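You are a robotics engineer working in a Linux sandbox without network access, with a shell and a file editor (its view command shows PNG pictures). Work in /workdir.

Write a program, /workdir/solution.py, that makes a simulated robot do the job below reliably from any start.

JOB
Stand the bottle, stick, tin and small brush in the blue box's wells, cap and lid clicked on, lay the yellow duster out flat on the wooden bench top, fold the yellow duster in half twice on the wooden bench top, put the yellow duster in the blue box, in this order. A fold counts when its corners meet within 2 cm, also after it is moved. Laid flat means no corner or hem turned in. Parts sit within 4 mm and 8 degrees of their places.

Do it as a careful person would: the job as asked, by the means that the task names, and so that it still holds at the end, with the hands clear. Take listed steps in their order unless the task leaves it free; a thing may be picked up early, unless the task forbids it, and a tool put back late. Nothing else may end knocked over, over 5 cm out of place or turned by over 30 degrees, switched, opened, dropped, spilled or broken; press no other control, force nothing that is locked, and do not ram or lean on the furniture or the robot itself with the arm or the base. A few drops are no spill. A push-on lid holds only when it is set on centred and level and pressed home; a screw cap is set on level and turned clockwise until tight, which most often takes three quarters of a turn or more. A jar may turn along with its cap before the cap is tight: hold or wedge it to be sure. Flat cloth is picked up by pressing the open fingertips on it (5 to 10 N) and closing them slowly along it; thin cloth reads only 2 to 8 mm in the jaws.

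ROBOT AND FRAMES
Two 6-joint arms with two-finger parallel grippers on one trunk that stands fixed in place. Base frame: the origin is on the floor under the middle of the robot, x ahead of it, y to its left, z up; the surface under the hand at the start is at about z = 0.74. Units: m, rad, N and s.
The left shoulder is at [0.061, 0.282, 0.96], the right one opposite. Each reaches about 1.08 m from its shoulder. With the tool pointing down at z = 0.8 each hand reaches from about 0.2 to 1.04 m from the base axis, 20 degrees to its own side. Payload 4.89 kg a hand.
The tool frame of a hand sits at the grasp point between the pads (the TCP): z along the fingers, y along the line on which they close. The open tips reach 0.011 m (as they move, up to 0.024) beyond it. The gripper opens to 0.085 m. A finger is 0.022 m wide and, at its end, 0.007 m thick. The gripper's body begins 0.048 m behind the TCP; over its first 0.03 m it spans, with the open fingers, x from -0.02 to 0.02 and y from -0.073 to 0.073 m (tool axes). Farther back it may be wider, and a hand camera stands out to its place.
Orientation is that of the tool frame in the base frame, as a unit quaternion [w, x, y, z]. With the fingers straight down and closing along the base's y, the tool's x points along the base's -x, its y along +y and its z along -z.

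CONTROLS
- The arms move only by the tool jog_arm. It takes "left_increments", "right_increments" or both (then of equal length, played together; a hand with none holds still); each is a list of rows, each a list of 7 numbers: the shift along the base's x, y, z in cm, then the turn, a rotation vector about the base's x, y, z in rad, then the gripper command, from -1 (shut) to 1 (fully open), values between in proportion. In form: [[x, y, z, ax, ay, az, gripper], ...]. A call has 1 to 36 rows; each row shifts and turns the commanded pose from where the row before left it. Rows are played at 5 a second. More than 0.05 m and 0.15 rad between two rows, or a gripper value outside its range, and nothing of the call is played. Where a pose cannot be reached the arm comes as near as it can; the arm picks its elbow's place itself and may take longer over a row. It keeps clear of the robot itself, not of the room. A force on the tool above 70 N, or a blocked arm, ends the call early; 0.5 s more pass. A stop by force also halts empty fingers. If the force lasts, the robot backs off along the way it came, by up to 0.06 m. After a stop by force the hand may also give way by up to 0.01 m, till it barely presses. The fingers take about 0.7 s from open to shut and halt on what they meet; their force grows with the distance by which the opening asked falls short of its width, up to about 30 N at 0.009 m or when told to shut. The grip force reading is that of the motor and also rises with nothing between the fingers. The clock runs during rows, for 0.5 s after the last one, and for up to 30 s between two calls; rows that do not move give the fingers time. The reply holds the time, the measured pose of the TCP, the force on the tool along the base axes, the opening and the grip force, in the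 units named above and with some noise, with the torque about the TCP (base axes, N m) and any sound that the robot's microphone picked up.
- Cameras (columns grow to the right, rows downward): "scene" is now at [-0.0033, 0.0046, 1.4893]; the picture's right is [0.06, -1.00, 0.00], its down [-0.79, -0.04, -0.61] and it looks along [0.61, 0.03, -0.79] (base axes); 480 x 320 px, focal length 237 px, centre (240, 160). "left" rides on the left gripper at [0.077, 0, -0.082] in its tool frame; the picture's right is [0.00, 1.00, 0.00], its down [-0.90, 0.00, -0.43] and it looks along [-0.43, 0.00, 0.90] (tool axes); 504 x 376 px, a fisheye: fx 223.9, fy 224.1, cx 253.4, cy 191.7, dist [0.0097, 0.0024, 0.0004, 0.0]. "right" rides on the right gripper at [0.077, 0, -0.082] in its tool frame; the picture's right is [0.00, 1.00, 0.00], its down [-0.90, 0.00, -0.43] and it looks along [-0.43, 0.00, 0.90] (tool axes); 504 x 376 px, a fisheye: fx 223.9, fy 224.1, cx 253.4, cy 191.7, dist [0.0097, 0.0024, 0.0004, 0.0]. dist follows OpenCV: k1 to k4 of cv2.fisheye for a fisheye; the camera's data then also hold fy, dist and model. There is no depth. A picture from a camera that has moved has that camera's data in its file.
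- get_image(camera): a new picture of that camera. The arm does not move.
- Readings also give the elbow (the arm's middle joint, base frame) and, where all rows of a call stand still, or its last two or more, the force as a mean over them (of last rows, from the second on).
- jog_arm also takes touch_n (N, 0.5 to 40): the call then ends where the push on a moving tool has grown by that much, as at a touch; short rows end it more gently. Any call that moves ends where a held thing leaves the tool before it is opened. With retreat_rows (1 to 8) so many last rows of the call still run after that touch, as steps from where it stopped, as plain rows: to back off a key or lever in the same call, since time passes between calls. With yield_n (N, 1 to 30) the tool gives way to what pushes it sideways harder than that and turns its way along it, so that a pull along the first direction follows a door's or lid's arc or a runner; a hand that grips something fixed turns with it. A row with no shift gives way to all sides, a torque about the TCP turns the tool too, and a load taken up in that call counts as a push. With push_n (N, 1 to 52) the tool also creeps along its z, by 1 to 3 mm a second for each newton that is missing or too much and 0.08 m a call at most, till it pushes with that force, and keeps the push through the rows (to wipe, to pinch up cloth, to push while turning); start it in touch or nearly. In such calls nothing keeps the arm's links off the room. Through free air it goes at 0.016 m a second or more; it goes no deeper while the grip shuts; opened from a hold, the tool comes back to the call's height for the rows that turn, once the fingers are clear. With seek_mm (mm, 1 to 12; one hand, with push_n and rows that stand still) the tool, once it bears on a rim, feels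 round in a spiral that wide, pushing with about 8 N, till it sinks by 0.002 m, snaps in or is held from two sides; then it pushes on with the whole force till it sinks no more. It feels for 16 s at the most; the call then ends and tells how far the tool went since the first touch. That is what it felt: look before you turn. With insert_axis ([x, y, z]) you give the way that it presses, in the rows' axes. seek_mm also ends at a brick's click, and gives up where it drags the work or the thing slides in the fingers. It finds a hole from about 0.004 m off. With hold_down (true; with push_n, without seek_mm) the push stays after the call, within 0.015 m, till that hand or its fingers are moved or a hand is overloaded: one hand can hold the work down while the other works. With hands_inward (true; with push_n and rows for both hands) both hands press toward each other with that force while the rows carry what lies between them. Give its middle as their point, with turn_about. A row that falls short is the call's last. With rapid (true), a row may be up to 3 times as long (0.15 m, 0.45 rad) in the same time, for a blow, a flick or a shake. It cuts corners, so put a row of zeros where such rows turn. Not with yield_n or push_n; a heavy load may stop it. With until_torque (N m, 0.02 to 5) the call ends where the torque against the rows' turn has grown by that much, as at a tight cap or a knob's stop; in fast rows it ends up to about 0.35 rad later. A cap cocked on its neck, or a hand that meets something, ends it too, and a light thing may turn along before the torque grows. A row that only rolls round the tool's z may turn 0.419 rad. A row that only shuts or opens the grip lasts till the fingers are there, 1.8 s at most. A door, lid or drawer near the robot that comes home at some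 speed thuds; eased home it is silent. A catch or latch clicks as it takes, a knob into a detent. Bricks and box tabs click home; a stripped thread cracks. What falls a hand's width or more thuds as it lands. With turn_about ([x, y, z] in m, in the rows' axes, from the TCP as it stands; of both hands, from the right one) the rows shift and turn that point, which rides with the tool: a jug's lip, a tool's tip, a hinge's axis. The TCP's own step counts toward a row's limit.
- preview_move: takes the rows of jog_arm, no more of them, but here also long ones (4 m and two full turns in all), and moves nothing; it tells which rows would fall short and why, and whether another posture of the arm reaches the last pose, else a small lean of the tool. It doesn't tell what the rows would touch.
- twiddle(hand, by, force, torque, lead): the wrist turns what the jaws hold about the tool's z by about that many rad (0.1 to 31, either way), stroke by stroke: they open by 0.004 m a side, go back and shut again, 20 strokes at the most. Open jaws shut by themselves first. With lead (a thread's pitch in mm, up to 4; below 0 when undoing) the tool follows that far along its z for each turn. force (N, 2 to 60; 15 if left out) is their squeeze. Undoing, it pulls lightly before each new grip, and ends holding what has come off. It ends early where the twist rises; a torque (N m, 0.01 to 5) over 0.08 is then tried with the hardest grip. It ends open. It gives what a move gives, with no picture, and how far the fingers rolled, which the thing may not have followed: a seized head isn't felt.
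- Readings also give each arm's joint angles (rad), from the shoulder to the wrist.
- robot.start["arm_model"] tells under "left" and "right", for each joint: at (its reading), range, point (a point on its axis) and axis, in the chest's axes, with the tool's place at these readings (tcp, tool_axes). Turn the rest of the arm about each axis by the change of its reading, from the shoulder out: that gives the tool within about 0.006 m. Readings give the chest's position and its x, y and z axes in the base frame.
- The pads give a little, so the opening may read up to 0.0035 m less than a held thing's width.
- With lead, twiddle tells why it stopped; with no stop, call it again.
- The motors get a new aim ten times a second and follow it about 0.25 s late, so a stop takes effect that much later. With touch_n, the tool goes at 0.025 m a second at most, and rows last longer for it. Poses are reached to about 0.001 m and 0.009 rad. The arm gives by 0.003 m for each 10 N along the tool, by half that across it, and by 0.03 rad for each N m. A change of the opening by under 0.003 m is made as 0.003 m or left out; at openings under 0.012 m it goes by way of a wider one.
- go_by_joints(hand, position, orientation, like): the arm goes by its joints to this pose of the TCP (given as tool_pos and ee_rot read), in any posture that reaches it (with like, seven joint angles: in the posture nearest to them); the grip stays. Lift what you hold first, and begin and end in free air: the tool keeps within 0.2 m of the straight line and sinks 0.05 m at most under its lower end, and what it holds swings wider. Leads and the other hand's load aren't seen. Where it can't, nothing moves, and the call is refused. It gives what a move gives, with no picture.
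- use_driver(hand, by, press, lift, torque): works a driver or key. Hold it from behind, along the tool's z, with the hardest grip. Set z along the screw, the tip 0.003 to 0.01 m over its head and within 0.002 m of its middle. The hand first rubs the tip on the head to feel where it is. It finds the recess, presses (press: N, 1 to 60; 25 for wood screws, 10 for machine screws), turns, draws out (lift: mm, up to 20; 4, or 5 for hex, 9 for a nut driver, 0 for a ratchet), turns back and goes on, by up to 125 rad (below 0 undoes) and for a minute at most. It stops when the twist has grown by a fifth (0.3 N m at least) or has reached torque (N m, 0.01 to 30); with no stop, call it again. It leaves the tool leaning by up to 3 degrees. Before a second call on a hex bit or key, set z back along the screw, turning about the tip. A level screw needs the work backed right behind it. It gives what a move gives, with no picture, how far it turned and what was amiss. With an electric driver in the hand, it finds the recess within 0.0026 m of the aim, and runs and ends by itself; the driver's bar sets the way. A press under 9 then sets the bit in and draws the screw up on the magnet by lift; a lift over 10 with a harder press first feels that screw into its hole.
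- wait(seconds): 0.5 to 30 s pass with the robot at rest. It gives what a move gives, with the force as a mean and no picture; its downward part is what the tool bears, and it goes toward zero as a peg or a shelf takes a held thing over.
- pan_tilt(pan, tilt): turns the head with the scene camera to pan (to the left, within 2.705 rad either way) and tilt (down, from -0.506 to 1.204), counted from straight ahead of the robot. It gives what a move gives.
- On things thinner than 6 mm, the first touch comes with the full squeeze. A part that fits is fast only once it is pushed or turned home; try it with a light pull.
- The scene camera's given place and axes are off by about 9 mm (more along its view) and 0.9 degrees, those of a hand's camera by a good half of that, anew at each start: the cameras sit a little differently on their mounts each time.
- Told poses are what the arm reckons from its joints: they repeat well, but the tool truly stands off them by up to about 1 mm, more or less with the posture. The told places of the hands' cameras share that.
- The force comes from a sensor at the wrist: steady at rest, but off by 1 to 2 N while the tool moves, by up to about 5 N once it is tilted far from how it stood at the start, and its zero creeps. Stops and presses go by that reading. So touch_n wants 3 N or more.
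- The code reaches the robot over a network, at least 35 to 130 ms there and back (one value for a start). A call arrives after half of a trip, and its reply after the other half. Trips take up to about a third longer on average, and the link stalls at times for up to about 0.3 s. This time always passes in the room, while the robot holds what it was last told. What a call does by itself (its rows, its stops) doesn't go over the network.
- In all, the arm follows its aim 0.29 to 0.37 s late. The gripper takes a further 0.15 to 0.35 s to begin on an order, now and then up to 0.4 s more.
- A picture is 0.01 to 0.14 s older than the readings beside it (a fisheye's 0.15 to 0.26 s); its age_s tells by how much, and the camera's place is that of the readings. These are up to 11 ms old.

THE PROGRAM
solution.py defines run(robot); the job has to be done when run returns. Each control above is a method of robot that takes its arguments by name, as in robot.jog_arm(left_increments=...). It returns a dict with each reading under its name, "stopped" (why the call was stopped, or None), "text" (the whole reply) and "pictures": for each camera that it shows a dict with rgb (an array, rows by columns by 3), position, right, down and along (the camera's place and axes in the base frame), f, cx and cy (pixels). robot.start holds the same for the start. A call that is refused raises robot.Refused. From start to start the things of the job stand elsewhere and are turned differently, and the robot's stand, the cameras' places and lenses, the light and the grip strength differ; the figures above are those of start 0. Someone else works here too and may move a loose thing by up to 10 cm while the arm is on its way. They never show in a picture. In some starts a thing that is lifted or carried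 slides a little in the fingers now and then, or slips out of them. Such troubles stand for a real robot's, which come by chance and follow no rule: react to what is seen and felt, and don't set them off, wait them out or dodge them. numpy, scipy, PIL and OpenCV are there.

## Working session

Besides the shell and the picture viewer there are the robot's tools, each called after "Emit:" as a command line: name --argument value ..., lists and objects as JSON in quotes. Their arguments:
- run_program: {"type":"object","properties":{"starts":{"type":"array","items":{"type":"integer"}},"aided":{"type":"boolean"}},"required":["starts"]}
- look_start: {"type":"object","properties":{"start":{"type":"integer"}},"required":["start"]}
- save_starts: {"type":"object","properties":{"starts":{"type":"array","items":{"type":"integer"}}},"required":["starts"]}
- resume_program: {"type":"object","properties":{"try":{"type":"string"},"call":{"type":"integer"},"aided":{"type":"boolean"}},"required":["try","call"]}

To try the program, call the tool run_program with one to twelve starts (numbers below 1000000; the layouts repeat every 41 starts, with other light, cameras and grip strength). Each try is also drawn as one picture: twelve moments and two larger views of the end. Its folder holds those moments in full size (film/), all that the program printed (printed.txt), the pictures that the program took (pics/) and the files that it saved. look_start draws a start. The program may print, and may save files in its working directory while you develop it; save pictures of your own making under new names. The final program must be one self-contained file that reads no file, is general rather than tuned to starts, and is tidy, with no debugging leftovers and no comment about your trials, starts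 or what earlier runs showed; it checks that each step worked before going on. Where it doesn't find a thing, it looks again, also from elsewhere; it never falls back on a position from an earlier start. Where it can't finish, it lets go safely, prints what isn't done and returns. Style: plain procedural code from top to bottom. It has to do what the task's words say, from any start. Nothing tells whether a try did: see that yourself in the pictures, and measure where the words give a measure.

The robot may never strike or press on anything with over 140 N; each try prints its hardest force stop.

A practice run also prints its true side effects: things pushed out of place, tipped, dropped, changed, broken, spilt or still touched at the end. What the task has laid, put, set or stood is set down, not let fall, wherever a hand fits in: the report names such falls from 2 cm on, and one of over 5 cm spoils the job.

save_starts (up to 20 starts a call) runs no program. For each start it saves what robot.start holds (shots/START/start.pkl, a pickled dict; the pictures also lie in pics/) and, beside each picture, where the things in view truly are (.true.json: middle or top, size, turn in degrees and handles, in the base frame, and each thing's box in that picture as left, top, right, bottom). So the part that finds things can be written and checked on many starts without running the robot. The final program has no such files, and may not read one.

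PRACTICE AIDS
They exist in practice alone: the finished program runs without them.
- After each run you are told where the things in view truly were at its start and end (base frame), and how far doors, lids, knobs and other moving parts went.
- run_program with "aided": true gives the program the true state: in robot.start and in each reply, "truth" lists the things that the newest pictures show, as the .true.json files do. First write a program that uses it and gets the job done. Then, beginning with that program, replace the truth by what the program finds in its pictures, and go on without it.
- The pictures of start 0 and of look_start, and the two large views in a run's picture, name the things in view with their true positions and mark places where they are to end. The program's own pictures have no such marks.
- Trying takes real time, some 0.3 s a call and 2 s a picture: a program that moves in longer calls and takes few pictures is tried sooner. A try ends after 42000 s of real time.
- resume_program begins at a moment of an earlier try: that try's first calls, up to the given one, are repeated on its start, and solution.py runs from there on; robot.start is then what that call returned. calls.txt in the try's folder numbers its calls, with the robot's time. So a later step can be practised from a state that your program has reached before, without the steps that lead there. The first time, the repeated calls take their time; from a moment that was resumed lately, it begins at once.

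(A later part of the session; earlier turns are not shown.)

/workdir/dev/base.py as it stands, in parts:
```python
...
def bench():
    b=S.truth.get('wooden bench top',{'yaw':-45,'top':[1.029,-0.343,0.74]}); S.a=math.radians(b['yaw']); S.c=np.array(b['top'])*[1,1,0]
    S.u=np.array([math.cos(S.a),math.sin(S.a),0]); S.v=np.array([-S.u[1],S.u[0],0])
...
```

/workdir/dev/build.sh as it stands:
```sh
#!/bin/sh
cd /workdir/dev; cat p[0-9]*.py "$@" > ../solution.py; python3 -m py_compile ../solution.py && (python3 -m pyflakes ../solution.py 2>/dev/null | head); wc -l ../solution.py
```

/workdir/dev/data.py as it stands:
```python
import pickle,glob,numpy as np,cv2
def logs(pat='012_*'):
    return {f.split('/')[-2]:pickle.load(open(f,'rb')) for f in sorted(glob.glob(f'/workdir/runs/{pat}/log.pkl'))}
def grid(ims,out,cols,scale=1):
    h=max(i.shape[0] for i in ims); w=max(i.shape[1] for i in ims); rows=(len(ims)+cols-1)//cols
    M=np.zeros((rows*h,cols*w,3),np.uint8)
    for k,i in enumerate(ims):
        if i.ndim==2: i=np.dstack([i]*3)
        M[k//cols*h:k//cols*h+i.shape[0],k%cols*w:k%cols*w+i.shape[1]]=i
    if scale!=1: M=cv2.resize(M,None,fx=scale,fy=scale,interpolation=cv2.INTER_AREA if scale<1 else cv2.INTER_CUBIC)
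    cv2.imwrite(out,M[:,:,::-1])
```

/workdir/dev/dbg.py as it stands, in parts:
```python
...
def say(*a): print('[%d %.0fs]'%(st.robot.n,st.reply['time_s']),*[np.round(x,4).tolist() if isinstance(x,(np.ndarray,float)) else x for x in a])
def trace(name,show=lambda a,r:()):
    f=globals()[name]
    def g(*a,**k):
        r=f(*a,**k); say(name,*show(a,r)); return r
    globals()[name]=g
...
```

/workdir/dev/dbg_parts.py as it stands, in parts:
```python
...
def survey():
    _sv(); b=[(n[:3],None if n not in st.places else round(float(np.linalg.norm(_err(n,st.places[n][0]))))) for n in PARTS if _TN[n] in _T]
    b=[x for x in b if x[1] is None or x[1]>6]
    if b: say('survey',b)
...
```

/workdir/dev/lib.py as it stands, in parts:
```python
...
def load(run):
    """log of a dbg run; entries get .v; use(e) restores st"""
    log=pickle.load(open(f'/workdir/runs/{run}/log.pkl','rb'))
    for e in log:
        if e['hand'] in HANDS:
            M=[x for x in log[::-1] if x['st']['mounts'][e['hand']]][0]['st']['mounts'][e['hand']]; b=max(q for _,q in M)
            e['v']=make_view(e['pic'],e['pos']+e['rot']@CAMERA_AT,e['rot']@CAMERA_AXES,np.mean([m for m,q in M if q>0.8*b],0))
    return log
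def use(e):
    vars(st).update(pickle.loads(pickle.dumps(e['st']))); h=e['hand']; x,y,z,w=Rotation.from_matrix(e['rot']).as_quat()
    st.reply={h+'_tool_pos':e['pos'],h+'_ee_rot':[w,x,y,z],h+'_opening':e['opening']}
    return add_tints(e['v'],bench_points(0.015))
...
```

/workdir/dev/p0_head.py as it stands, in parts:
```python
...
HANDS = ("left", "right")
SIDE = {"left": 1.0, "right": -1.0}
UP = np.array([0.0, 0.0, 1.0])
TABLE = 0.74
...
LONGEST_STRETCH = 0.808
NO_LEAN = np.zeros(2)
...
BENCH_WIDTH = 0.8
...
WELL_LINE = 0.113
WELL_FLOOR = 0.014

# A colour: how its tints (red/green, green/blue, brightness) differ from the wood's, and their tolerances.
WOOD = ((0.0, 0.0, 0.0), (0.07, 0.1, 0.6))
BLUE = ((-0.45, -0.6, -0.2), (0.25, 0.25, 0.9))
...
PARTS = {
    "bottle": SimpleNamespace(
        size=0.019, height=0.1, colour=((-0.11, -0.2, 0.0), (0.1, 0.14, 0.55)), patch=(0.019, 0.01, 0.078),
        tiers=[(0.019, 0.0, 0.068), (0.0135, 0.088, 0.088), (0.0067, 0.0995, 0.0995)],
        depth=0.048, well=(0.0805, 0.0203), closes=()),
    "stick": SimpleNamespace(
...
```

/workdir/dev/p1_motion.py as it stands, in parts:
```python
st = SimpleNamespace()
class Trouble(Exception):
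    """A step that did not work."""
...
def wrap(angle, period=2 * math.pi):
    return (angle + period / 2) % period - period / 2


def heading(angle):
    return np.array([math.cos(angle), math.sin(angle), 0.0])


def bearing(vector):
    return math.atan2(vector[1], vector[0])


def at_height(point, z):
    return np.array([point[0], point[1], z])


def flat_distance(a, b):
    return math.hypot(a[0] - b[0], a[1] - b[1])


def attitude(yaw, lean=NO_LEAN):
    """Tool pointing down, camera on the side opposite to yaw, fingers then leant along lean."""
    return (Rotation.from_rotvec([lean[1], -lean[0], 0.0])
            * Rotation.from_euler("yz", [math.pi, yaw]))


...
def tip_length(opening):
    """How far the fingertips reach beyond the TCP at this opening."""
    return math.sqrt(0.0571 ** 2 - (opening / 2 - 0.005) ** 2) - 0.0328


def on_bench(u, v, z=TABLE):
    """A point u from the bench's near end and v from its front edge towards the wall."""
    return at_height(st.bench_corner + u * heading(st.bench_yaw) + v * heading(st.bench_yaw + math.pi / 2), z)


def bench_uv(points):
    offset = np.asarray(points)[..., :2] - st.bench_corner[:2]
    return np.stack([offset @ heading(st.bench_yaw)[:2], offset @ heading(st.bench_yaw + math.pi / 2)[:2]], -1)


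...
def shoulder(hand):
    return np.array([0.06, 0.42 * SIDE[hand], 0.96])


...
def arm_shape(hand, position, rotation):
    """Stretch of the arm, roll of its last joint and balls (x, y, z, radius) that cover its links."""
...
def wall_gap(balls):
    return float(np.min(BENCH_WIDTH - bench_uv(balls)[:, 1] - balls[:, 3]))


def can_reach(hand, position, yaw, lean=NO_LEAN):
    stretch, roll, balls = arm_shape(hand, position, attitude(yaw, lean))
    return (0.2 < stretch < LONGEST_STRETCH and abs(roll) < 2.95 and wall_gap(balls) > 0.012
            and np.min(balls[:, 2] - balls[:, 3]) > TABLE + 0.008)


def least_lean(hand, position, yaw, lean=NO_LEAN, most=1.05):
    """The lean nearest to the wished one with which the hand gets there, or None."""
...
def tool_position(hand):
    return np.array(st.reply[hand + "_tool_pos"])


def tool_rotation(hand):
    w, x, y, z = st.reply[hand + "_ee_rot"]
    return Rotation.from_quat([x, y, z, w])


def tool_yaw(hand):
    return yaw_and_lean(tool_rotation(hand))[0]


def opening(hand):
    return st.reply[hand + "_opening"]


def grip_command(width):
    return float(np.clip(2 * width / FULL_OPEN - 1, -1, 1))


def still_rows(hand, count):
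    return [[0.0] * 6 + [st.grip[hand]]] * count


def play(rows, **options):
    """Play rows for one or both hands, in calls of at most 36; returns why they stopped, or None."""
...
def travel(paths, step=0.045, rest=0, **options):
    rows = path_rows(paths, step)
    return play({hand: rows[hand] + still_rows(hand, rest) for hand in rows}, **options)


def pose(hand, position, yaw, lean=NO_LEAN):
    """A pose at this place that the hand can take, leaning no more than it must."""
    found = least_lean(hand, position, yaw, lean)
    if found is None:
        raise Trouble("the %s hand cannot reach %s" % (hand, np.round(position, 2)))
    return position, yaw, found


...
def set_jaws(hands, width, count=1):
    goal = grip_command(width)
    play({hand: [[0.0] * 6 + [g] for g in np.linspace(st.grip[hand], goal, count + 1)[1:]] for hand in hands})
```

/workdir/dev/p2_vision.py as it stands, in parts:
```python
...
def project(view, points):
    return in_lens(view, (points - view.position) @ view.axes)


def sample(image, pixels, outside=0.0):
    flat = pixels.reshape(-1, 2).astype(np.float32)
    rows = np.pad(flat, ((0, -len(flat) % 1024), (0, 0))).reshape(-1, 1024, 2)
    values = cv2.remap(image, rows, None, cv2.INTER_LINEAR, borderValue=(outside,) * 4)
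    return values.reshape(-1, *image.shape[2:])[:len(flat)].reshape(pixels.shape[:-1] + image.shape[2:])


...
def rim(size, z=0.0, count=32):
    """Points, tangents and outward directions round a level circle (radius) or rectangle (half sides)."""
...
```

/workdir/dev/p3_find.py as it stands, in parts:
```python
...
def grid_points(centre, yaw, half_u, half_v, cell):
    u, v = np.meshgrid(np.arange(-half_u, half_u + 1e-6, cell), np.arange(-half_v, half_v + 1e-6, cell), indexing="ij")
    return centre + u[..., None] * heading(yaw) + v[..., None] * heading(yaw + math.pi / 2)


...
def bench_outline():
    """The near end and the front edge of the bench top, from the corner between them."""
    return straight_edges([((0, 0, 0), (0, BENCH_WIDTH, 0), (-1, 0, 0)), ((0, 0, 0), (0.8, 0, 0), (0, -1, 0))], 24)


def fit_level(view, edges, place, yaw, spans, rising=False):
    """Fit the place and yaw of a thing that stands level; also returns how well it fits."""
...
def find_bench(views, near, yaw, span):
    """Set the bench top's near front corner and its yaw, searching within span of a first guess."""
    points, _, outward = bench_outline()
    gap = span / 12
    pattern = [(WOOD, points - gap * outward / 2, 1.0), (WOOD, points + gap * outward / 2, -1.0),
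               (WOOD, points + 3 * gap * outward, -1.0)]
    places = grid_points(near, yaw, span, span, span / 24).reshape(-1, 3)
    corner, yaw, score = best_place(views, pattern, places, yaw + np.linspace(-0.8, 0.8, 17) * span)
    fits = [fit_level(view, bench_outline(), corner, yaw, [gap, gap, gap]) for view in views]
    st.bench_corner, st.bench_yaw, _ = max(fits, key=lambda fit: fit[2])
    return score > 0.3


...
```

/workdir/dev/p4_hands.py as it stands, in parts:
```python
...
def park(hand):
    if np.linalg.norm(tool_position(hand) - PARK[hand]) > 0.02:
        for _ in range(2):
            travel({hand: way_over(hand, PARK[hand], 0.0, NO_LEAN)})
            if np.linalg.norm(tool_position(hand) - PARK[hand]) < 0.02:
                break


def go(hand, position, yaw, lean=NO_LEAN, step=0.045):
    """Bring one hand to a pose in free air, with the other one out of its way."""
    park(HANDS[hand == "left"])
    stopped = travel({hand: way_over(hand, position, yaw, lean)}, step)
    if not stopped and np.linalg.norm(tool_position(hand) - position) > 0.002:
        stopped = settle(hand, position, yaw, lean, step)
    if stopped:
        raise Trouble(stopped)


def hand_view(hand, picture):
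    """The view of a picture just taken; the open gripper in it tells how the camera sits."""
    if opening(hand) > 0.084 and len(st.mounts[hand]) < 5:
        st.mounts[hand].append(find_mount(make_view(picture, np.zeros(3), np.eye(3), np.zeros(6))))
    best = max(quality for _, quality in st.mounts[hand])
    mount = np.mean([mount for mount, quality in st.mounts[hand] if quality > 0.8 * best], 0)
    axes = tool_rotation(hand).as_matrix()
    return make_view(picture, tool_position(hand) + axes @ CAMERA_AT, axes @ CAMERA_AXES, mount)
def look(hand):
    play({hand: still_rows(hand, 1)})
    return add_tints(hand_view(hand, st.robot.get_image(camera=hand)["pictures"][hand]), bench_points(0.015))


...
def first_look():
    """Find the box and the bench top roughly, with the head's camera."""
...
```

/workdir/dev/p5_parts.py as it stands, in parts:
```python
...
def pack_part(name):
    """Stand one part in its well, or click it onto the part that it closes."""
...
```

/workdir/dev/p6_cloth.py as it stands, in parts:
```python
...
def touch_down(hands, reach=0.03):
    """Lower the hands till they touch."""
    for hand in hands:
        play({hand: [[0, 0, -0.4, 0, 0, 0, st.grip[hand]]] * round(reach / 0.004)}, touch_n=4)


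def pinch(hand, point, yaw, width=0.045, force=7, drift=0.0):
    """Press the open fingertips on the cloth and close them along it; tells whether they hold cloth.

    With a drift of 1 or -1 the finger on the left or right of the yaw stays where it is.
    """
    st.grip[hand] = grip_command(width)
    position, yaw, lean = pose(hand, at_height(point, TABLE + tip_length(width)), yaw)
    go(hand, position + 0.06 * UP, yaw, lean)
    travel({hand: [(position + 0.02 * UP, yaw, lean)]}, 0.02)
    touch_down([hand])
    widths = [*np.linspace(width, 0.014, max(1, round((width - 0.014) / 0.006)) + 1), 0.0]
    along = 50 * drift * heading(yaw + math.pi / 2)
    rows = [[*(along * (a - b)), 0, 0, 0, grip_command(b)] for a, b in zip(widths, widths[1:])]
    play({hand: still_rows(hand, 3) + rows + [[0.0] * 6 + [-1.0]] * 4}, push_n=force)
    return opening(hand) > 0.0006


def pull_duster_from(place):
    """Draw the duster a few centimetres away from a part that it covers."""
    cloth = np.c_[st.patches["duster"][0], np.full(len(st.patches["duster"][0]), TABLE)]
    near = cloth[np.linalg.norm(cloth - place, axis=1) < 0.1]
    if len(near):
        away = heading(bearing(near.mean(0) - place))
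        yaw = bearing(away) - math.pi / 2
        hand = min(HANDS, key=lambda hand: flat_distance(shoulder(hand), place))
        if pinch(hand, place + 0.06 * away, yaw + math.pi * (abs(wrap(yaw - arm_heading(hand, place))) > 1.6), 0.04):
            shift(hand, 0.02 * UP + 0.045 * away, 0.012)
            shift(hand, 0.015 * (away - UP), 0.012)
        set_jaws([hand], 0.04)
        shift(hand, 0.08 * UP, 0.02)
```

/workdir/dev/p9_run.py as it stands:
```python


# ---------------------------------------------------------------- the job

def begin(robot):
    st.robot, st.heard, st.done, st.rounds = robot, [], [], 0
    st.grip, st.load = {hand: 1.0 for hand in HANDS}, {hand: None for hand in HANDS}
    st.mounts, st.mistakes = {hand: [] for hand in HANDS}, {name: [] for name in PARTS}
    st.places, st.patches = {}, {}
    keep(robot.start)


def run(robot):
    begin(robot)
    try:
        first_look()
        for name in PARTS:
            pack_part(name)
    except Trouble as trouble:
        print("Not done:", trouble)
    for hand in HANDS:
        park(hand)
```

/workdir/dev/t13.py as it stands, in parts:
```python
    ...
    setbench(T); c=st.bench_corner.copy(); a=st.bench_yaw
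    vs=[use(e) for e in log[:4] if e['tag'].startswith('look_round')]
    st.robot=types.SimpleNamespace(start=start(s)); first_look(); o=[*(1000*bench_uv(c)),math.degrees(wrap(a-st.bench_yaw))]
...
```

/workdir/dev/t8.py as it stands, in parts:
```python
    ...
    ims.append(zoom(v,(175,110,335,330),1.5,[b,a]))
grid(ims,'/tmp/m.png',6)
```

```bash
cd /workdir/dev; python3 - <<'E'
s=open('p3_find.py').read()
s=s.replace('''    fits = [fit_level(view, bench_outline(), corner, yaw, [gap, gap, gap]) for view in views]
    st.bench_corner, st.bench_yaw, _ = max(fits, key=lambda fit: fit[2])
''','''    view = min(views, key=lambda view: np.linalg.norm(view.position - corner))
    st.bench_corner, st.bench_yaw, _ = fit_level(view, bench_outline(), corner, yaw, [gap, gap, gap])
''')
open('p3_find.py','w').write(s)
s=open('p4_hands.py').read()
s=s.replace('''def go(hand, position, yaw, lean=NO_LEAN, step=0.045):
    """Bring one hand to a pose in free air, with the other one out of its way."""
    park(HANDS[hand == "left"])
    stopped =''','''def approach(hand, position, yaw, lean=NO_LEAN, step=0.045):
    """Bring one hand to a pose in free air."""
    stopped =''')
s=s.replace('''        raise Trouble(stopped)


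def hand_view''','''        raise Trouble(stopped)


def go(hand, position, yaw, lean=NO_LEAN, step=0.045):
    """Bring one hand to a pose in free air, with the other one out of its way."""
    park(HANDS[hand == "left"])
    approach(hand, position, yaw, lean, step)


def hand_view''')
open('p4_hands.py','w').write(s)
s=open('p1_motion.py').read()
s=s.replace('''    return (0.2 < stretch < LONGEST_STRETCH and abs(roll) < 2.95 and wall_gap(balls) > 0.012
            and np.min(balls[:, 2] - balls[:, 3]) > TABLE + 0.008)''','''    over_bench = bench_uv(balls)[:, 0] + balls[:, 3] > -0.008
    return (0.2 < stretch < LONGEST_STRETCH and abs(roll) < 2.95 and wall_gap(balls) > 0.012
            and np.all((balls[:, 2] - balls[:, 3])[over_bench] > TABLE + 0.008))''')
open('p1_motion.py','w').write(s)
E
cat > t14.py <<'E'
from lib import *
LAY={39:(-0.58,0.19),18:(-0.53,0.14),3:(-0.53,0.19),1:(-0.53,0.24),2:(-0.48,0.14),0:(-0.48,0.19),13:(-0.48,0.24),25:(-0.27,0.62)}
def setlay(k):
    u,v=np.add(LAY[k],0.01); st.bench_yaw=0.0 if k==25 else -math.pi/4
    st.bench_corner=at_height(shoulder('left')-u*heading(st.bench_yaw)-v*heading(st.bench_yaw+math.pi/2),TABLE)
def tp(hand,u,v,z,yaw,lu=0,lv=0):
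    lean=(lu*heading(st.bench_yaw)+lv*heading(st.bench_yaw+math.pi/2))[:2]; yaw=st.bench_yaw+yaw
    return on_bench(u,v,TABLE+z)-attitude(yaw,lean).apply([0,0,0.0236]),yaw,lean
def chk(name,hand,*a):
    out=[]
    for k in LAY:
        setlay(k); p,y,l=tp(hand,*a); f=least_lean(hand,p,y,l)
        s,r,b=arm_shape(hand,p,attitude(y,l))
        out.append('  -- ' if f is None else ' %.2f'%np.linalg.norm(f-l)); out[-1]+='(%.2f %+.1f %3.0f)'%(s,r,1000*wall_gap(b))
    print('%-8s'%name,hand[0],''.join(out))
if __name__=='__main__':
    print(list(LAY))
    h=math.pi/2
    chk('hang','left',0.37,0.40,0.42,-0.785); chk('kite','left',0.125,0.635,0.1,-0.785); chk('tail','right',0.33,0.43,0,2.36)
    chk('tri0','left',-0.05,0.49,0.24,-0.785); chk('tri0','right',0.2,0.24,0.24,2.36);chk('tri1','left',0.12,0.66,0.02,-0.785); chk('tri1','right',0.37,0.41,0.02,2.36)
    chk('sheet0','left',0.3,0.64,0.32,-h); chk('sheet0','right',0.3,0.39,0.32,h); chk('sheet1','left',-0.05,0.64,0.02,-h); chk('sheet1','right',-0.05,0.39,0.02,h)
    chk('F1a','left',0,0.64,0,-h,0.9); chk('F1a','right',0,0.39,0,h,0.9); chk('F1a-','right',-0.03,0.39,0,h,0.9);chk('F1b','left',0.26,0.64,0.015,-h); chk('F1b','right',0.26,0.39,0.015,h)
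    chk('F2a','left',0,0.56,0,-h,1.3); chk('F2a','right',-0.03,0.46,0,h+0.25,1.1*math.cos(.25),1.1*math.sin(.25)); chk('F2b','left',0.26,0.56,0.015,-h); chk('F2b','right',0.26,0.46,0.015,h,0,0.3)
E
python3 t14.py
```

```text
[39, 18, 3, 1, 2, 0, 13, 25]
hang     l  0.65(0.97 -1.1 255) 0.55(0.94 -1.2 265) 0.50(0.93 -1.2 257) 0.45(0.92 -1.1 250) 0.35(0.90 -1.2 268) 0.30(0.89 -1.2 260) 0.30(0.88 -1.1 253) 0.00(0.73 -0.6 121)
kite     l  0.00(0.72 -1.5  76) 0.00(0.71 -1.6  82) 0.00(0.68 -1.6  82) 0.00(0.66 -1.5  75) 0.00(0.67 -1.6  82) 0.00(0.64 -1.6  82) 0.00(0.61 -1.5  82) 0.00(0.30 -1.2  22)
tail     r  0.00(0.77 +1.3 320) 0.00(0.80 +1.2 320) 0.00(0.75 +1.2 320) 0.00(0.71 +1.3 320) 0.00(0.79 +1.2 320) 0.00(0.74 +1.2 320) 0.00(0.69 +1.2 320) 0.00(0.76 +1.7 320)
tri0     l  0.00(0.56 -1.5 223) 0.00(0.55 -1.6 227) 0.00(0.52 -1.6 227) 0.00(0.50 -1.5 222) 0.00(0.51 -1.7 227) 0.00(0.49 -1.7 227) 0.00(0.46 -1.6 227) 0.00(0.31 -0.8  86)
tri0     r  0.00(0.61 +1.3 510) 0.00(0.65 +1.2 510) 0.00(0.60 +1.2 510) 0.00(0.56 +1.2 510) 0.00(0.64 +1.1 510) 0.00(0.60 +1.1 510) 0.00(0.55 +1.1 510) 0.00(0.60 +1.8 510)
tri1     l  0.00(0.72 -1.5  55) 0.00(0.71 -1.6  57) 0.00(0.68 -1.6  57) 0.00(0.65 -1.5  55) 0.00(0.67 -1.7  57) 0.00(0.64 -1.6  57) 0.00(0.61 -1.6  57) 0.05(0.27 -1.2   7)
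tri1     r  0.00(0.77 +1.3 340) 0.00(0.80 +1.3 340) 0.00(0.75 +1.3 340) 0.00(0.70 +1.3 340) 0.00(0.78 +1.2 340) 0.00(0.73 +1.2 340) 0.00(0.69 +1.3 340) 0.00(0.78 +1.7 340)
sheet0   l  0.55(0.94 -2.2  52) 0.45(0.92 -2.2  54) 0.35(0.90 -2.2  54) 0.30(0.88 -2.2  50) 0.30(0.88 -2.3  54) 0.20(0.86 -2.2  54) 0.15(0.84 -2.2  54) 0.05(0.58 -1.8   3)
sheet0   r  0.00(0.81 +0.5 360) 0.15(0.84 +0.4 360) 0.00(0.79 +0.4 360) 0.00(0.75 +0.5 360) 0.10(0.83 +0.4 360) 0.00(0.78 +0.4 360) 0.00(0.74 +0.4 360) 0.00(0.80 +0.9 360)
sheet1   l  0.00(0.57 -2.5  54) 0.00(0.57 -2.6  54) 0.00(0.53 -2.5  54) 0.00(0.50 -2.5  54) 0.00(0.54 -2.6  54) 0.00(0.50 -2.6  54) 0.00(0.46 -2.6  54)  -- (0.09 -2.3  54)
sheet1   r  0.00(0.68 +0.1 360) 0.00(0.74 +0.0 360) 0.00(0.69 +0.0 360) 0.00(0.64 +0.0 360) 0.00(0.74 -0.0 360) 0.00(0.70 -0.1 360) 0.00(0.65 -0.1 360) 0.00(0.53 +0.5 360)
F1a      l  0.00(0.48 -2.5  54) 0.00(0.48 -2.6  54) 0.00(0.44 -2.6  54) 0.00(0.40 -2.5  54) 0.00(0.45 -2.8  54) 0.00(0.41 -2.7  54) 0.00(0.37 -2.7  54) 0.75(0.10 +2.8  54)
F1a      r  0.00(0.71 -0.2 360) 0.00(0.77 -0.3 360) 0.00(0.73 -0.3 360) 0.00(0.68 -0.3 360) 0.00(0.79 -0.4 360) 0.00(0.75 -0.4 360) 0.00(0.70 -0.4 360) 0.00(0.50 +0.5 360)
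F1a-     r  0.00(0.72 -0.3 360) 0.00(0.78 -0.3 360) 0.00(0.74 -0.3 360) 0.00(0.69 -0.4 360) 0.00(0.80 -0.4 360) 0.00(0.76 -0.4 360) 0.00(0.71 -0.5 360) 0.00(0.50 +0.4 360)
F1b      l  0.10(0.83 -2.2  54) 0.05(0.81 -2.3  54) 0.00(0.79 -2.2  54) 0.00(0.76 -2.2  54) 0.00(0.77 -2.3  54) 0.00(0.74 -2.3  54) 0.00(0.72 -2.2  54) 0.05(0.41 -1.8   5)
F1b      r  0.00(0.71 +0.5 360) 0.00(0.75 +0.4 360) 0.00(0.70 +0.4 360) 0.00(0.65 +0.4 360) 0.00(0.74 +0.3 360) 0.00(0.69 +0.3 360) 0.00(0.64 +0.4 360) 0.00(0.69 +0.9 360)
F2a      l  0.00(0.47 -2.1 134) 0.00(0.46 -2.3 134) 0.00(0.43 -2.2 134) 0.00(0.40 -2.2 107) 0.00(0.41 -2.5 134) 0.00(0.38 -2.5 134) 0.00(0.35 -2.4  93) 1.00(0.25 -1.6  55)
F2a      r  0.00(0.74 +0.1 327) 0.00(0.81 +0.0 327) 0.00(0.76 +0.0 327) 0.00(0.71 -0.0 327) 0.10(0.82 -0.1 327) 0.00(0.78 -0.1 327) 0.00(0.73 -0.1 327) 0.00(0.55 +0.8 327)
F2b      l  0.00(0.80 -2.1 125) 0.00(0.77 -2.2 134) 0.00(0.75 -2.2 130) 0.00(0.73 -2.1 122) 0.00(0.73 -2.2 134) 0.00(0.71 -2.2 134) 0.00(0.68 -2.1 127) 0.00(0.41 -1.7  66)
F2b      r  0.00(0.70 +0.4 337) 0.00(0.74 +0.4 337) 0.00(0.69 +0.4 337) 0.00(0.64 +0.4 337) 0.00(0.73 +0.3 337) 0.00(0.68 +0.3 337) 0.00(0.63 +0.4 337) 0.00(0.68 +0.9 337)
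```

```bash
cd /workdir/dev; cat > p7_flat.py <<'E'


# ---------------------------------------------------------------- seeing the duster

def duster_outline(view):
    """The outline, as u and v on the bench, of the largest yellow patch in the view."""
    points = grid_points(on_bench(0.25, BENCH_WIDTH / 2, TABLE + 0.002), st.bench_yaw, 0.35, BENCH_WIDTH / 2, 0.001)
    tint = sample(view.tint, project(view, points), np.nan)
    mask = cv2.morphologyEx(np.uint8((tint[..., 1] > 0.27) & (tint[..., 0] > -0.2)), cv2.MORPH_OPEN, np.ones((3, 3)))
    outlines = cv2.findContours(mask, cv2.RETR_EXTERNAL, cv2.CHAIN_APPROX_NONE)[0]
    outline = max(outlines, key=cv2.contourArea, default=None)
    if outline is None or cv2.contourArea(outline) < 3000:
        raise Trouble("the duster is not to be seen")
    return bench_uv(points[outline[:, 0, 1], outline[:, 0, 0]])


def see_duster(hand, place, yaw=0.0, height=0.36):
    """Look down on this place of the bench; returns the duster's outline."""
    st.grip[hand] = 1.0
    yaw += st.bench_yaw
    approach(hand, *pose(hand, on_bench(*place, TABLE + height) + 0.06 * heading(yaw), yaw))
    return duster_outline(look(hand))


def area(outline):
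    return cv2.contourArea(np.float32(outline))


def bite_at(outline, tip):
    """The place a little way in from this tip of the outline, and the direction inward."""
    ring = outline[np.abs(np.linalg.norm(outline - tip, axis=1) - 0.045) < 0.003]
    inward = bearing(ring.mean(0) - tip)
    return tip + BITE * heading(inward)[:2], inward


def sharpest_tip(outline):
    """The point of the outline's hull with the least cloth round about it."""
    hull = cv2.convexHull(np.float32(outline))[:, 0]
    disc = grid_points(np.zeros(3), 0.0, 0.04, 0.04, 0.008).reshape(-1, 3)[:, :2]
    disc = disc[np.linalg.norm(disc, axis=1) < 0.042]
    shape = np.float32(outline[::4])
    return min(hull, key=lambda tip: sum(cv2.pointPolygonTest(shape, tuple(spot), False) > 0 for spot in tip + disc))


def fit_rectangle(outline):
    """The middle, yaw (within 45 degrees of the bench's), sides and worst gap at a corner or edge."""
    middle, _, angle = cv2.minAreaRect(np.float32(outline))
    yaw = wrap(math.radians(angle), math.pi / 2)
    axes = np.array([heading(yaw)[:2], heading(yaw + math.pi / 2)[:2]])
    local = (outline - middle) @ axes.T
    half = np.abs(local).max(0)
    nearest = np.argmin(half - np.abs(local), 1)
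    ends = np.array([[np.median(local[(nearest == k) & (side * local[:, k] > 0), k]) for k in (0, 1)] for side in (-1, 1)])
    frame = rim((ends[1] - ends[0]) / 2, 0.0, 24)[0][:, :2] + ends.mean(0)
    frame = np.r_[frame, [(u, v) for u in ends[:, 0] for v in ends[:, 1]]]
    gaps = np.linalg.norm(frame[:, None] - local, axis=2).min(1)
    return SimpleNamespace(middle=middle + ends.mean(0) @ axes, yaw=yaw, sides=ends[1] - ends[0], gap=gaps.max())


# ---------------------------------------------------------------- laying the duster out

def tip_pose(hand, place, height, yaw, lean=NO_LEAN):
    """The pose with the shut fingertips at this height over a place; place, yaw and lean count from the bench."""
    tip = on_bench(*place, TABLE + height)
    lean = (lean[0] * heading(st.bench_yaw) + lean[1] * heading(st.bench_yaw + math.pi / 2))[:2]
    yaw += st.bench_yaw
    _, _, lean = pose(hand, tip - attitude(yaw, lean).apply([0, 0, tip_length(0.0)]), yaw, lean)
    return tip - attitude(yaw, lean).apply([0, 0, tip_length(0.0)]), yaw, lean


def tip_place(hand):
    return bench_uv(tool_position(hand) + tool_rotation(hand).apply([0, 0, tip_length(0.0)]))


def holds_cloth(hand):
    return opening(hand) > 0.0006


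def check_cloth(hands):
    if not all(holds_cloth(hand) for hand in hands):
        raise Trouble("the duster slipped out of the fingers")


def carry(hand, stations, step=0.03):
    """Lead one hand with the cloth through stations of (place, height, yaw)."""
    travel({hand: [tip_pose(hand, *station) for station in stations]}, step, 1)
    check_cloth([hand])


def carry_between(span, stations, step=0.03, **options):
    """Lead both hands, span apart and facing each other, through stations of (middle, height, yaw of the right)."""
    paths = {hand: [tip_pose(hand, np.add(middle, SIDE[hand] * span / 2 * heading(yaw)[:2]), height,
                             yaw + math.pi * (hand == "left")) for middle, height, yaw in stations] for hand in HANDS}
    travel(paths, step, 1, **options)
    check_cloth(HANDS)


def span_held():
    return flat_distance(tip_place("left"), tip_place("right"))


def lift_and_stretch(middle, height, yaw):
    """Lift the duster with both hands and draw them apart till it is taut; returns a span just short of that."""
    left, right = tip_place("left"), tip_place("right")
    carry_between(span_held() - 0.03, [((left + right) / 2, height / 2, bearing(left - right)), (middle, height, yaw)])
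    along = 0.25 * heading(st.bench_yaw + yaw)
    play({hand: still_rows(hand, 2) for hand in HANDS})
    play({hand: [[*(SIDE[hand] * along), 0, 0, 0, -1.0]] * 36 for hand in HANDS}, touch_n=3.5)
    check_cloth(HANDS)
    return span_held() - 0.008


def take_tip(hand, outline, tip):
    """Pinch the duster just inside a tip of its outline."""
    place, inward = bite_at(outline, tip)
    for width in (0.045, 0.06):
        if pinch(hand, on_bench(*place), st.bench_yaw + inward, width):
            return
        let_go([hand])
        place = place + 0.006 * heading(inward)[:2]
    raise Trouble("the fingers did not catch the duster")


def let_go(hands, width=0.05):
    set_jaws(hands, width)
    play({hand: still_rows(hand, 2) + [[0, 0, 2.0, 0, 0, 0, st.grip[hand]]] * 4 for hand in hands})


def take_diagonal(outline):
    """Hang the duster from a tip and lay it down again; its tail is then a corner, which the right hand takes."""
    take_tip("left", outline, sharpest_tip(outline))
    start, along = tip_place("left"), -math.pi / 4
    tail = np.array([0.37, LANE - 0.115])
    carry("left", [(start, 0.25, tool_yaw("left") - st.bench_yaw), (tail, 0.42, along)], 0.04)
    carry("left", [(tail - way * heading(along)[:2], height, along)
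                   for way, height in ((0.0, 0.4), (0.1, 0.32), (0.22, 0.2), (0.35, 0.09))])
    outline = see_duster("right", tail + 0.05 * heading(along + math.pi)[:2], along + math.pi, 0.22)
    take_tip("right", outline, outline[np.argmax(outline @ heading(along)[:2])])


def take_neighbour():
    """Lay the duster down as a triangle; the left hand then takes its apex, a neighbour of the right hand's corner."""
    across, apex = heading(math.pi / 4)[:2], np.array([0.09, LANE - 0.14])
    span = lift_and_stretch(apex + 0.03 * across, 0.27, 3 * math.pi / 4)
    carry_between(span, [(apex + way * across, height, 3 * math.pi / 4)
                         for way, height in ((0.0, 0.23), (0.07, 0.17), (0.16, 0.09), (0.24, 0.03))], 0.025)
    let_go(["left"])
    outline = see_duster("left", apex + 0.06 * across, 0.0, 0.25)
    take_tip("left", outline, outline[np.argmin(outline @ across)])


def lay_sheet():
    """Draw the duster, hanging from two corners, along the bench top till those corners hang over its end."""
    span = lift_and_stretch((0.26, LANE), 0.33, math.pi / 2)
    carry_between(span, [((u, LANE), height, math.pi / 2)
                         for u, height in ((0.29, 0.3), (0.22, 0.24), (0.12, 0.14), (0.02, 0.05), (-0.045, 0.02))], 0.025)
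    let_go(["left"])
    let_go(["right"])


def slide(places, yaws, by, turn=0.0, width=0.05):
    """Press fingertips on the flat duster and slide it along the bench top, turning it about their middle."""
    hands, middle = list(places), np.mean(list(places.values()), 0)
    count = max(2, math.ceil(np.linalg.norm(by) / 0.012), math.ceil(abs(turn) / 0.08))
    ends = {hand: middle + by + Rotation.from_euler("z", turn).apply([*(places[hand] - middle), 0])[:2] for hand in hands}
    for hand in hands:
        st.grip[hand] = grip_command(width)
    starts = {hand: tip_pose(hand, places[hand], 0.01, yaws[hand]) for hand in hands}
    travel({hand: [(starts[hand][0] + 0.06 * UP, *starts[hand][1:]), starts[hand]] for hand in hands})
    touch_down(hands)
    rows = {}
    for hand in hands:
        step = 100 * (on_bench(*ends[hand]) - on_bench(*places[hand])) / count
        rows[hand] = still_rows(hand, 2) + [[*step, 0, 0, turn / count, st.grip[hand]]] * count + still_rows(hand, 1)
    play(rows, push_n=4)
    play({hand: [[0, 0, 2.0, 0, 0, 0, st.grip[hand]]] * 4 for hand in hands})


def lay_out():
    st.patches.pop("duster", None)
    park("right")
    outline = see_duster("left", (0.17, LANE - 0.03))
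    take_diagonal(outline)
    take_neighbour()
    lay_sheet()
    slide({hand: np.array([0.15, LANE + 0.1 * SIDE[hand]]) for hand in HANDS},
          {hand: -SIDE[hand] * math.pi / 2 for hand in HANDS}, np.array([0.1, 0.0]))
    park("right")
    outline = see_duster("left", (0.17, LANE))
    print(fit_rectangle(outline))
E
python3 - <<'E'
s=open('/workdir/dev/p0_head.py').read()
s=s.replace("WELL_FLOOR = 0.014\n","WELL_FLOOR = 0.014\nLANE = 0.52\nBITE = 0.04\n")
open('/workdir/dev/p0_head.py','w').write(s)
s=open('/workdir/dev/p6_cloth.py').read()
s=s.replace("    go(hand, position + 0.06 * UP, yaw, lean)","    approach(hand, position + 0.06 * UP, yaw, lean)")
s=s.replace("        if pinch(hand, place + 0.06","        park(HANDS[hand == \"left\"])\n        if pinch(hand, place + 0.06")
open('/workdir/dev/p6_cloth.py','w').write(s)
s=open('/workdir/dev/p9_run.py').read()
s=s.replace("            pack_part(name)\n","            pack_part(name)\n        lay_out()\n")
open('/workdir/dev/p9_run.py','w').write(s)
E
cat > dbg_cloth.py <<'E'
def _cs(tag='',cam='scene'):
    if cam: st.robot.get_image(camera=cam)
    d=_T.get('yellow duster')
    if d: say(tag,' | '.join('%.0f %.0f %.0f'%(*(1000*bench_uv(np.array(c))),1000*(c[2]-TABLE)) for c in d['own_corners']),'open',d['lies_open'])
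def after(name,cam='scene',show=lambda a,r:''):
    f=globals()[name]
    def g(*a,**k):
        r=f(*a,**k); _cs('%s %s'%(name,show(a,r)),cam); return r
    globals()[name]=g
_sd=see_duster
def see_duster(*a,**k):
    r=_sd(*a,**k); _cs('see',None); return r
trace('pinch',lambda a,r:(a[0],(1000*bench_uv(a[1])).round(),round(a[2]-st.bench_yaw,2),'op',opening(a[0])))
after('lift_and_stretch','scene',lambda a,r:'%.3f'%r)
after('lay_sheet')
E
cat > dbg_skip.py <<'E'
# resume after the parts phase
def _run(robot):
    robot.start=dict(robot.start); begin(robot)
    st.grip={h:grip_command(opening(h)) for h in HANDS}
    robot.start['pictures']=robot.get_image(camera='scene')['pictures']
    first_look(); st.done=list(PARTS); survey()
    try: lay_out()
    except Trouble as t: print('Not done',t)
E
./build.sh dbg.py dbg_cloth.py dbg_skip.py; tail -2 ../runs/040_start10/calls.txt | cut -c1-150; tail -1 ../runs/039_start13/calls.txt | cut -c1-100
```

```text
1394 ../solution.py
189 335.3 s get_image
190 338.9 s jog_arm
185 295.1 s jog_arm
```

Emit:
resume_program --try "040_start10" --call 190 --aided true

```text
start 10: the program ran to its end; ended at 499 s after 63 calls; force stops 0; side effects: none; picture: runs/041_start10/film.png
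truly, at the start (base frame, m): cleaner bottle middle [0.548, 0.176, 0.79], turned -42.0 degrees; filler stick middle [0.755, -0.18, 0.769], turned -65.0 degrees; wax tin middle [0.709, 0.051, 0.759], turned -56.0 degrees; seam brush middle [1.03, 0.12, 0.757], turned -90.0 degrees; bottle cap middle [0.687, 0.3, 0.753], turned -42.0 degrees; tin lid middle [0.859, -0.028, 0.745], turned 31.0 degrees; yellow duster middle [0.702, 0.175, 0.757], its own corners [[0.724, 0.231, 0.75], [0.797, 0.217, 0.744], [0.629, 0.116, 0.741], [0.605, 0.178, 0.741]], 26% lying open; wooden bench top top [1.1, -0.272, 0.74], turned -45.0 degrees; blue box top [0.507, -0.012, 0.744], turned -45.0 degrees; care kit box middle [0.534, -0.039, 0.756], turned -45.0 degrees; green tray middle [0.672, -0.29, 0.752], turned -45.0 degrees
truly, at the end (base frame, m): cleaner bottle middle [0.679, -0.063, 0.804], turned 20.0 degrees; filler stick middle [0.642, -0.098, 0.783], turned -35.0 degrees; wax tin middle [0.601, -0.137, 0.773], turned 66.0 degrees; seam brush middle [0.562, -0.179, 0.771], turned -45.0 degrees; bottle cap middle [0.679, -0.063, 0.846], turned 61.0 degrees; tin lid middle [0.601, -0.137, 0.79], turned 60.0 degrees; yellow duster middle [0.683, 0.327, 0.711], its own corners [[0.76, 0.323, 0.743], [0.782, 0.213, 0.741], [0.706, 0.421, 0.637], [0.642, 0.318, 0.577]], 18% lying open; wooden bench top top [1.1, -0.272, 0.74], turned -45.0 degrees; blue box top [0.515, -0.011, 0.744], turned -46.0 degrees; green tray middle [0.672, -0.29, 0.752], turned -45.0 degrees
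[17 381s] see 128 489 10 | 190 531 4 | 142 341 1 | 81 368 1 open 0.26
[21 398s] pinch left [168.0, 495.0] -2.1 op 0.0049
[26 412s] see 138 652 11 | 88 684 94 | 229 527 1 | 260 471 1 open 0.21
[30 428s] pinch right [263.0, 484.0] 1.72 op 0.0036
[34 437s] lift_and_stretch 0.268 55 482 193 | -22 524 271 | 137 378 118 | 224 292 278 open 0.16
[40 448s] see 153 566 4 | 138 663 1 | 205 431 1 | 371 443 41 open 0.27
[44 459s] pinch left [226.0, 468.0] 0.99 op 0.002
[48 468s] lift_and_stretch 0.144 238 528 195 | 291 522 104 | 251 635 348 | 263 422 335 open 0.1
  [49] SHORT 1, -0.1251, 1.094] right hand out of reach, approached as far as the arm can: row 21 (row 21: the arm would meet the other arm; short by 0.016 m and 0
[54 480s] lay_sheet  89 580 3 | 182 517 1 | -19 611 -103 | 8 492 -163 open 0.18
[63 499s] see 89 580 3 | 182 517 1 | -19 611 -103 | 9 493 -163 open 0.18
namespace(middle=array([0.07368436, 0.53948827]), yaw=0.13050383164829127, sides=array([0.16344509, 0.08336317]), gap=np.float64(0.025715825709634134))
```

```bash
cd /workdir/dev; cat > show.py <<'E'
# show.py run [indices]: hand pictures rectified on the bench, scene pictures cropped
from lib import *
log=load(sys.argv[1]); idx=[int(a) for a in sys.argv[2:]] or [i for i,e in enumerate(log) if 'look_round' not in e['tag'] and e['st'].get('done') and len(e['st']['done'])==6]
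ims=[]
for i in idx:
    e=log[i]
    if e['hand'] in HANDS:
        v=use(e); pts=grid_points(on_bench(0.17,0.5,TABLE+0.002),st.bench_yaw,0.24,0.24,0.0016)
        im=np.ascontiguousarray(np.clip(sample(v.rgb,project(v,pts)),0,255).astype(np.uint8))
        for c in e['truth']['yellow duster']['own_corners']:
            u,w=bench_uv(np.array(c)); cv2.circle(im,(int((w-0.26)/0.0016),int((u+0.07)/0.0016)),2,(0,0,255),-1)
        im=np.ascontiguousarray(im[::-1,::-1][:300,:300])
    else:
        im=cv2.resize(np.ascontiguousarray(e['pic']['rgb'][20:220,90:290]),(300,300),interpolation=cv2.INTER_CUBIC)
    cv2.putText(im,'%d %s'%(i,e['tag'][:28]),(2,12),0,0.42,(255,255,255)); ims.append(im)
while len(ims)%4 and len(ims)>4: ims.append(ims[0]*0)
cv2.imwrite('/tmp/m.png',np.vstack([np.hstack(ims[k:k+4]) for k in range(0,len(ims),4)])[...,::-1])
E
rm -f /tmp/m.png; python3 show.py 041_start10
```

```text
(no output)
```

View /tmp/m.png

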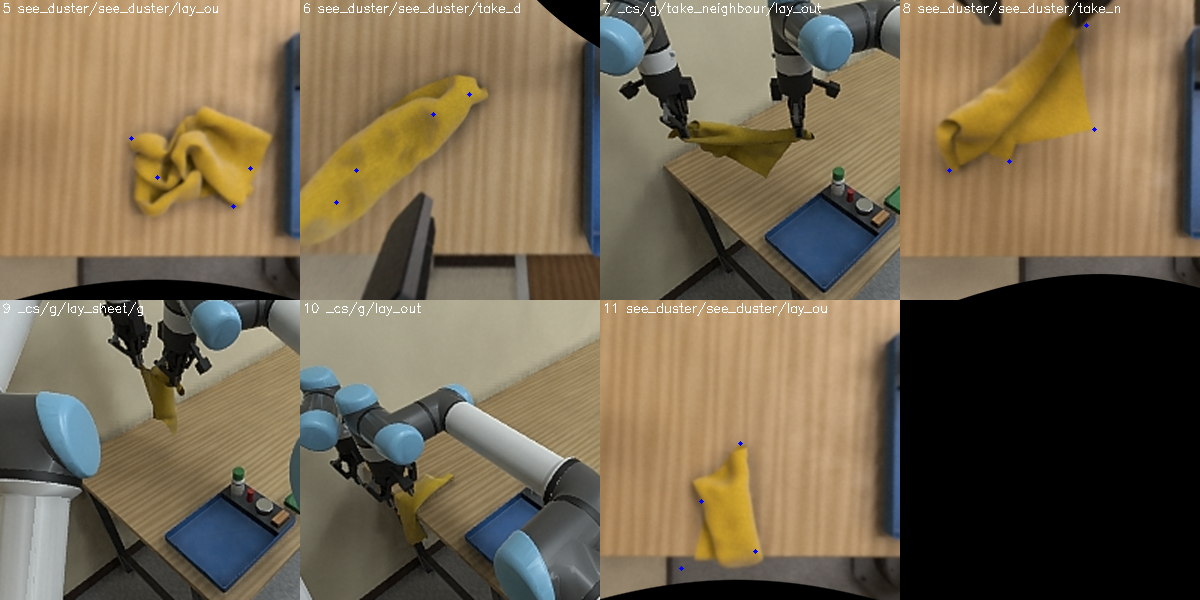

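```bash
cd /workdir/dev; python3 - <<'E'
s=open('p7_flat.py').read()
a=s.index('def take_diagonal'); b=s.index('def take_neighbour')
s=s[:a]+'''def take_diagonal(outline):
    """Hang the duster from a tip and lay it down trailing: its tail is a corner. Ends holding two opposite ones."""
    tip, along, landing = sharpest_tip(outline), -math.pi / 4, np.array([0.37, LANE - 0.115])
    for _ in range(4):
        take_tip("left", outline, tip)
        carry("left", [(tip_place("left"), 0.25, tool_yaw("left") - st.bench_yaw), (landing, 0.42, along)], 0.04)
        carry("left", [(landing - way * heading(along)[:2], height, along)
                       for way, height in ((0.0, 0.4), (0.1, 0.32), (0.22, 0.2), (0.31, 0.1), (0.37, 0.04))])
        outline = see_duster("right", landing - 0.08 * heading(along)[:2], along + math.pi, 0.24)
        tip = outline[np.argmax(outline @ heading(along)[:2])]
        if flat_distance(tip, tip_place("left")) > 0.32:
            take_tip("right", outline, tip)
            return
        let_go(["left"])
        park("right")
    raise Trouble("no corner of the duster was found")


'''+s[b:]
s=s.replace('''    span = lift_and_stretch((0.26, LANE), 0.33, math.pi / 2)
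''','''    span = lift_and_stretch((0.26, LANE), 0.33, math.pi / 2)
    if not 0.2 < span < 0.3:
        raise Trouble("the hands do not hold two neighbouring corners")
''')
open('p7_flat.py','w').write(s)
E
./build.sh dbg.py dbg_cloth.py dbg_skip.py
```

```text
1402 ../solution.py
```

Emit:
resume_program --try "040_start10" --call 190 --aided true

```text
start 10: the program ran to its end; ended at 432 s after 34 calls; force stops 0; side effects: duster is still touched; picture: runs/042_start10/film.png
truly, at the start (base frame, m): cleaner bottle middle [0.548, 0.176, 0.79], turned -42.0 degrees; filler stick middle [0.755, -0.18, 0.769], turned -65.0 degrees; wax tin middle [0.709, 0.051, 0.759], turned -56.0 degrees; seam brush middle [1.03, 0.12, 0.757], turned -90.0 degrees; bottle cap middle [0.687, 0.3, 0.753], turned -42.0 degrees; tin lid middle [0.859, -0.028, 0.745], turned 31.0 degrees; yellow duster middle [0.702, 0.175, 0.757], its own corners [[0.724, 0.231, 0.75], [0.797, 0.217, 0.744], [0.629, 0.116, 0.741], [0.605, 0.178, 0.741]], 26% lying open; wooden bench top top [1.1, -0.272, 0.74], turned -45.0 degrees; blue box top [0.507, -0.012, 0.744], turned -45.0 degrees; care kit box middle [0.534, -0.039, 0.756], turned -45.0 degrees; green tray middle [0.672, -0.29, 0.752], turned -45.0 degrees
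truly, at the end (base frame, m): cleaner bottle middle [0.679, -0.063, 0.804], turned 20.0 degrees; filler stick middle [0.642, -0.098, 0.783], turned -35.0 degrees; wax tin middle [0.601, -0.137, 0.773], turned 66.0 degrees; seam brush middle [0.562, -0.179, 0.771], turned -45.0 degrees; bottle cap middle [0.679, -0.063, 0.846], turned 61.0 degrees; tin lid middle [0.601, -0.137, 0.79], turned 60.0 degrees; yellow duster middle [0.835, -0.016, 0.972], its own corners [[0.855, 0.035, 0.883], [0.85, -0.093, 0.787], [0.848, 0.028, 0.906], [0.817, 0.025, 1.129]], 16% lying open; wooden bench top top [1.1, -0.272, 0.74], turned -45.0 degrees; blue box top [0.515, -0.011, 0.744], turned -46.0 degrees; green tray middle [0.672, -0.29, 0.752], turned -45.0 degrees
[17 372s] see 128 489 10 | 189 531 4 | 142 340 1 | 81 367 1 open 0.26
[21 390s] pinch left [164.0, 496.0] -2.19 op 0.0043
[26 404s] see 135 618 5 | 82 698 53 | 177 596 1 | 259 475 1 open 0.26
[33 426s] pinch left [251.0, 515.0] 1.81 op 0.0013
Not done the duster slipped out of the fingers
```

```bash
cd /workdir/dev; rm -f /tmp/m.png; python3 show.py 042_start10
```

```text
(no output)
```

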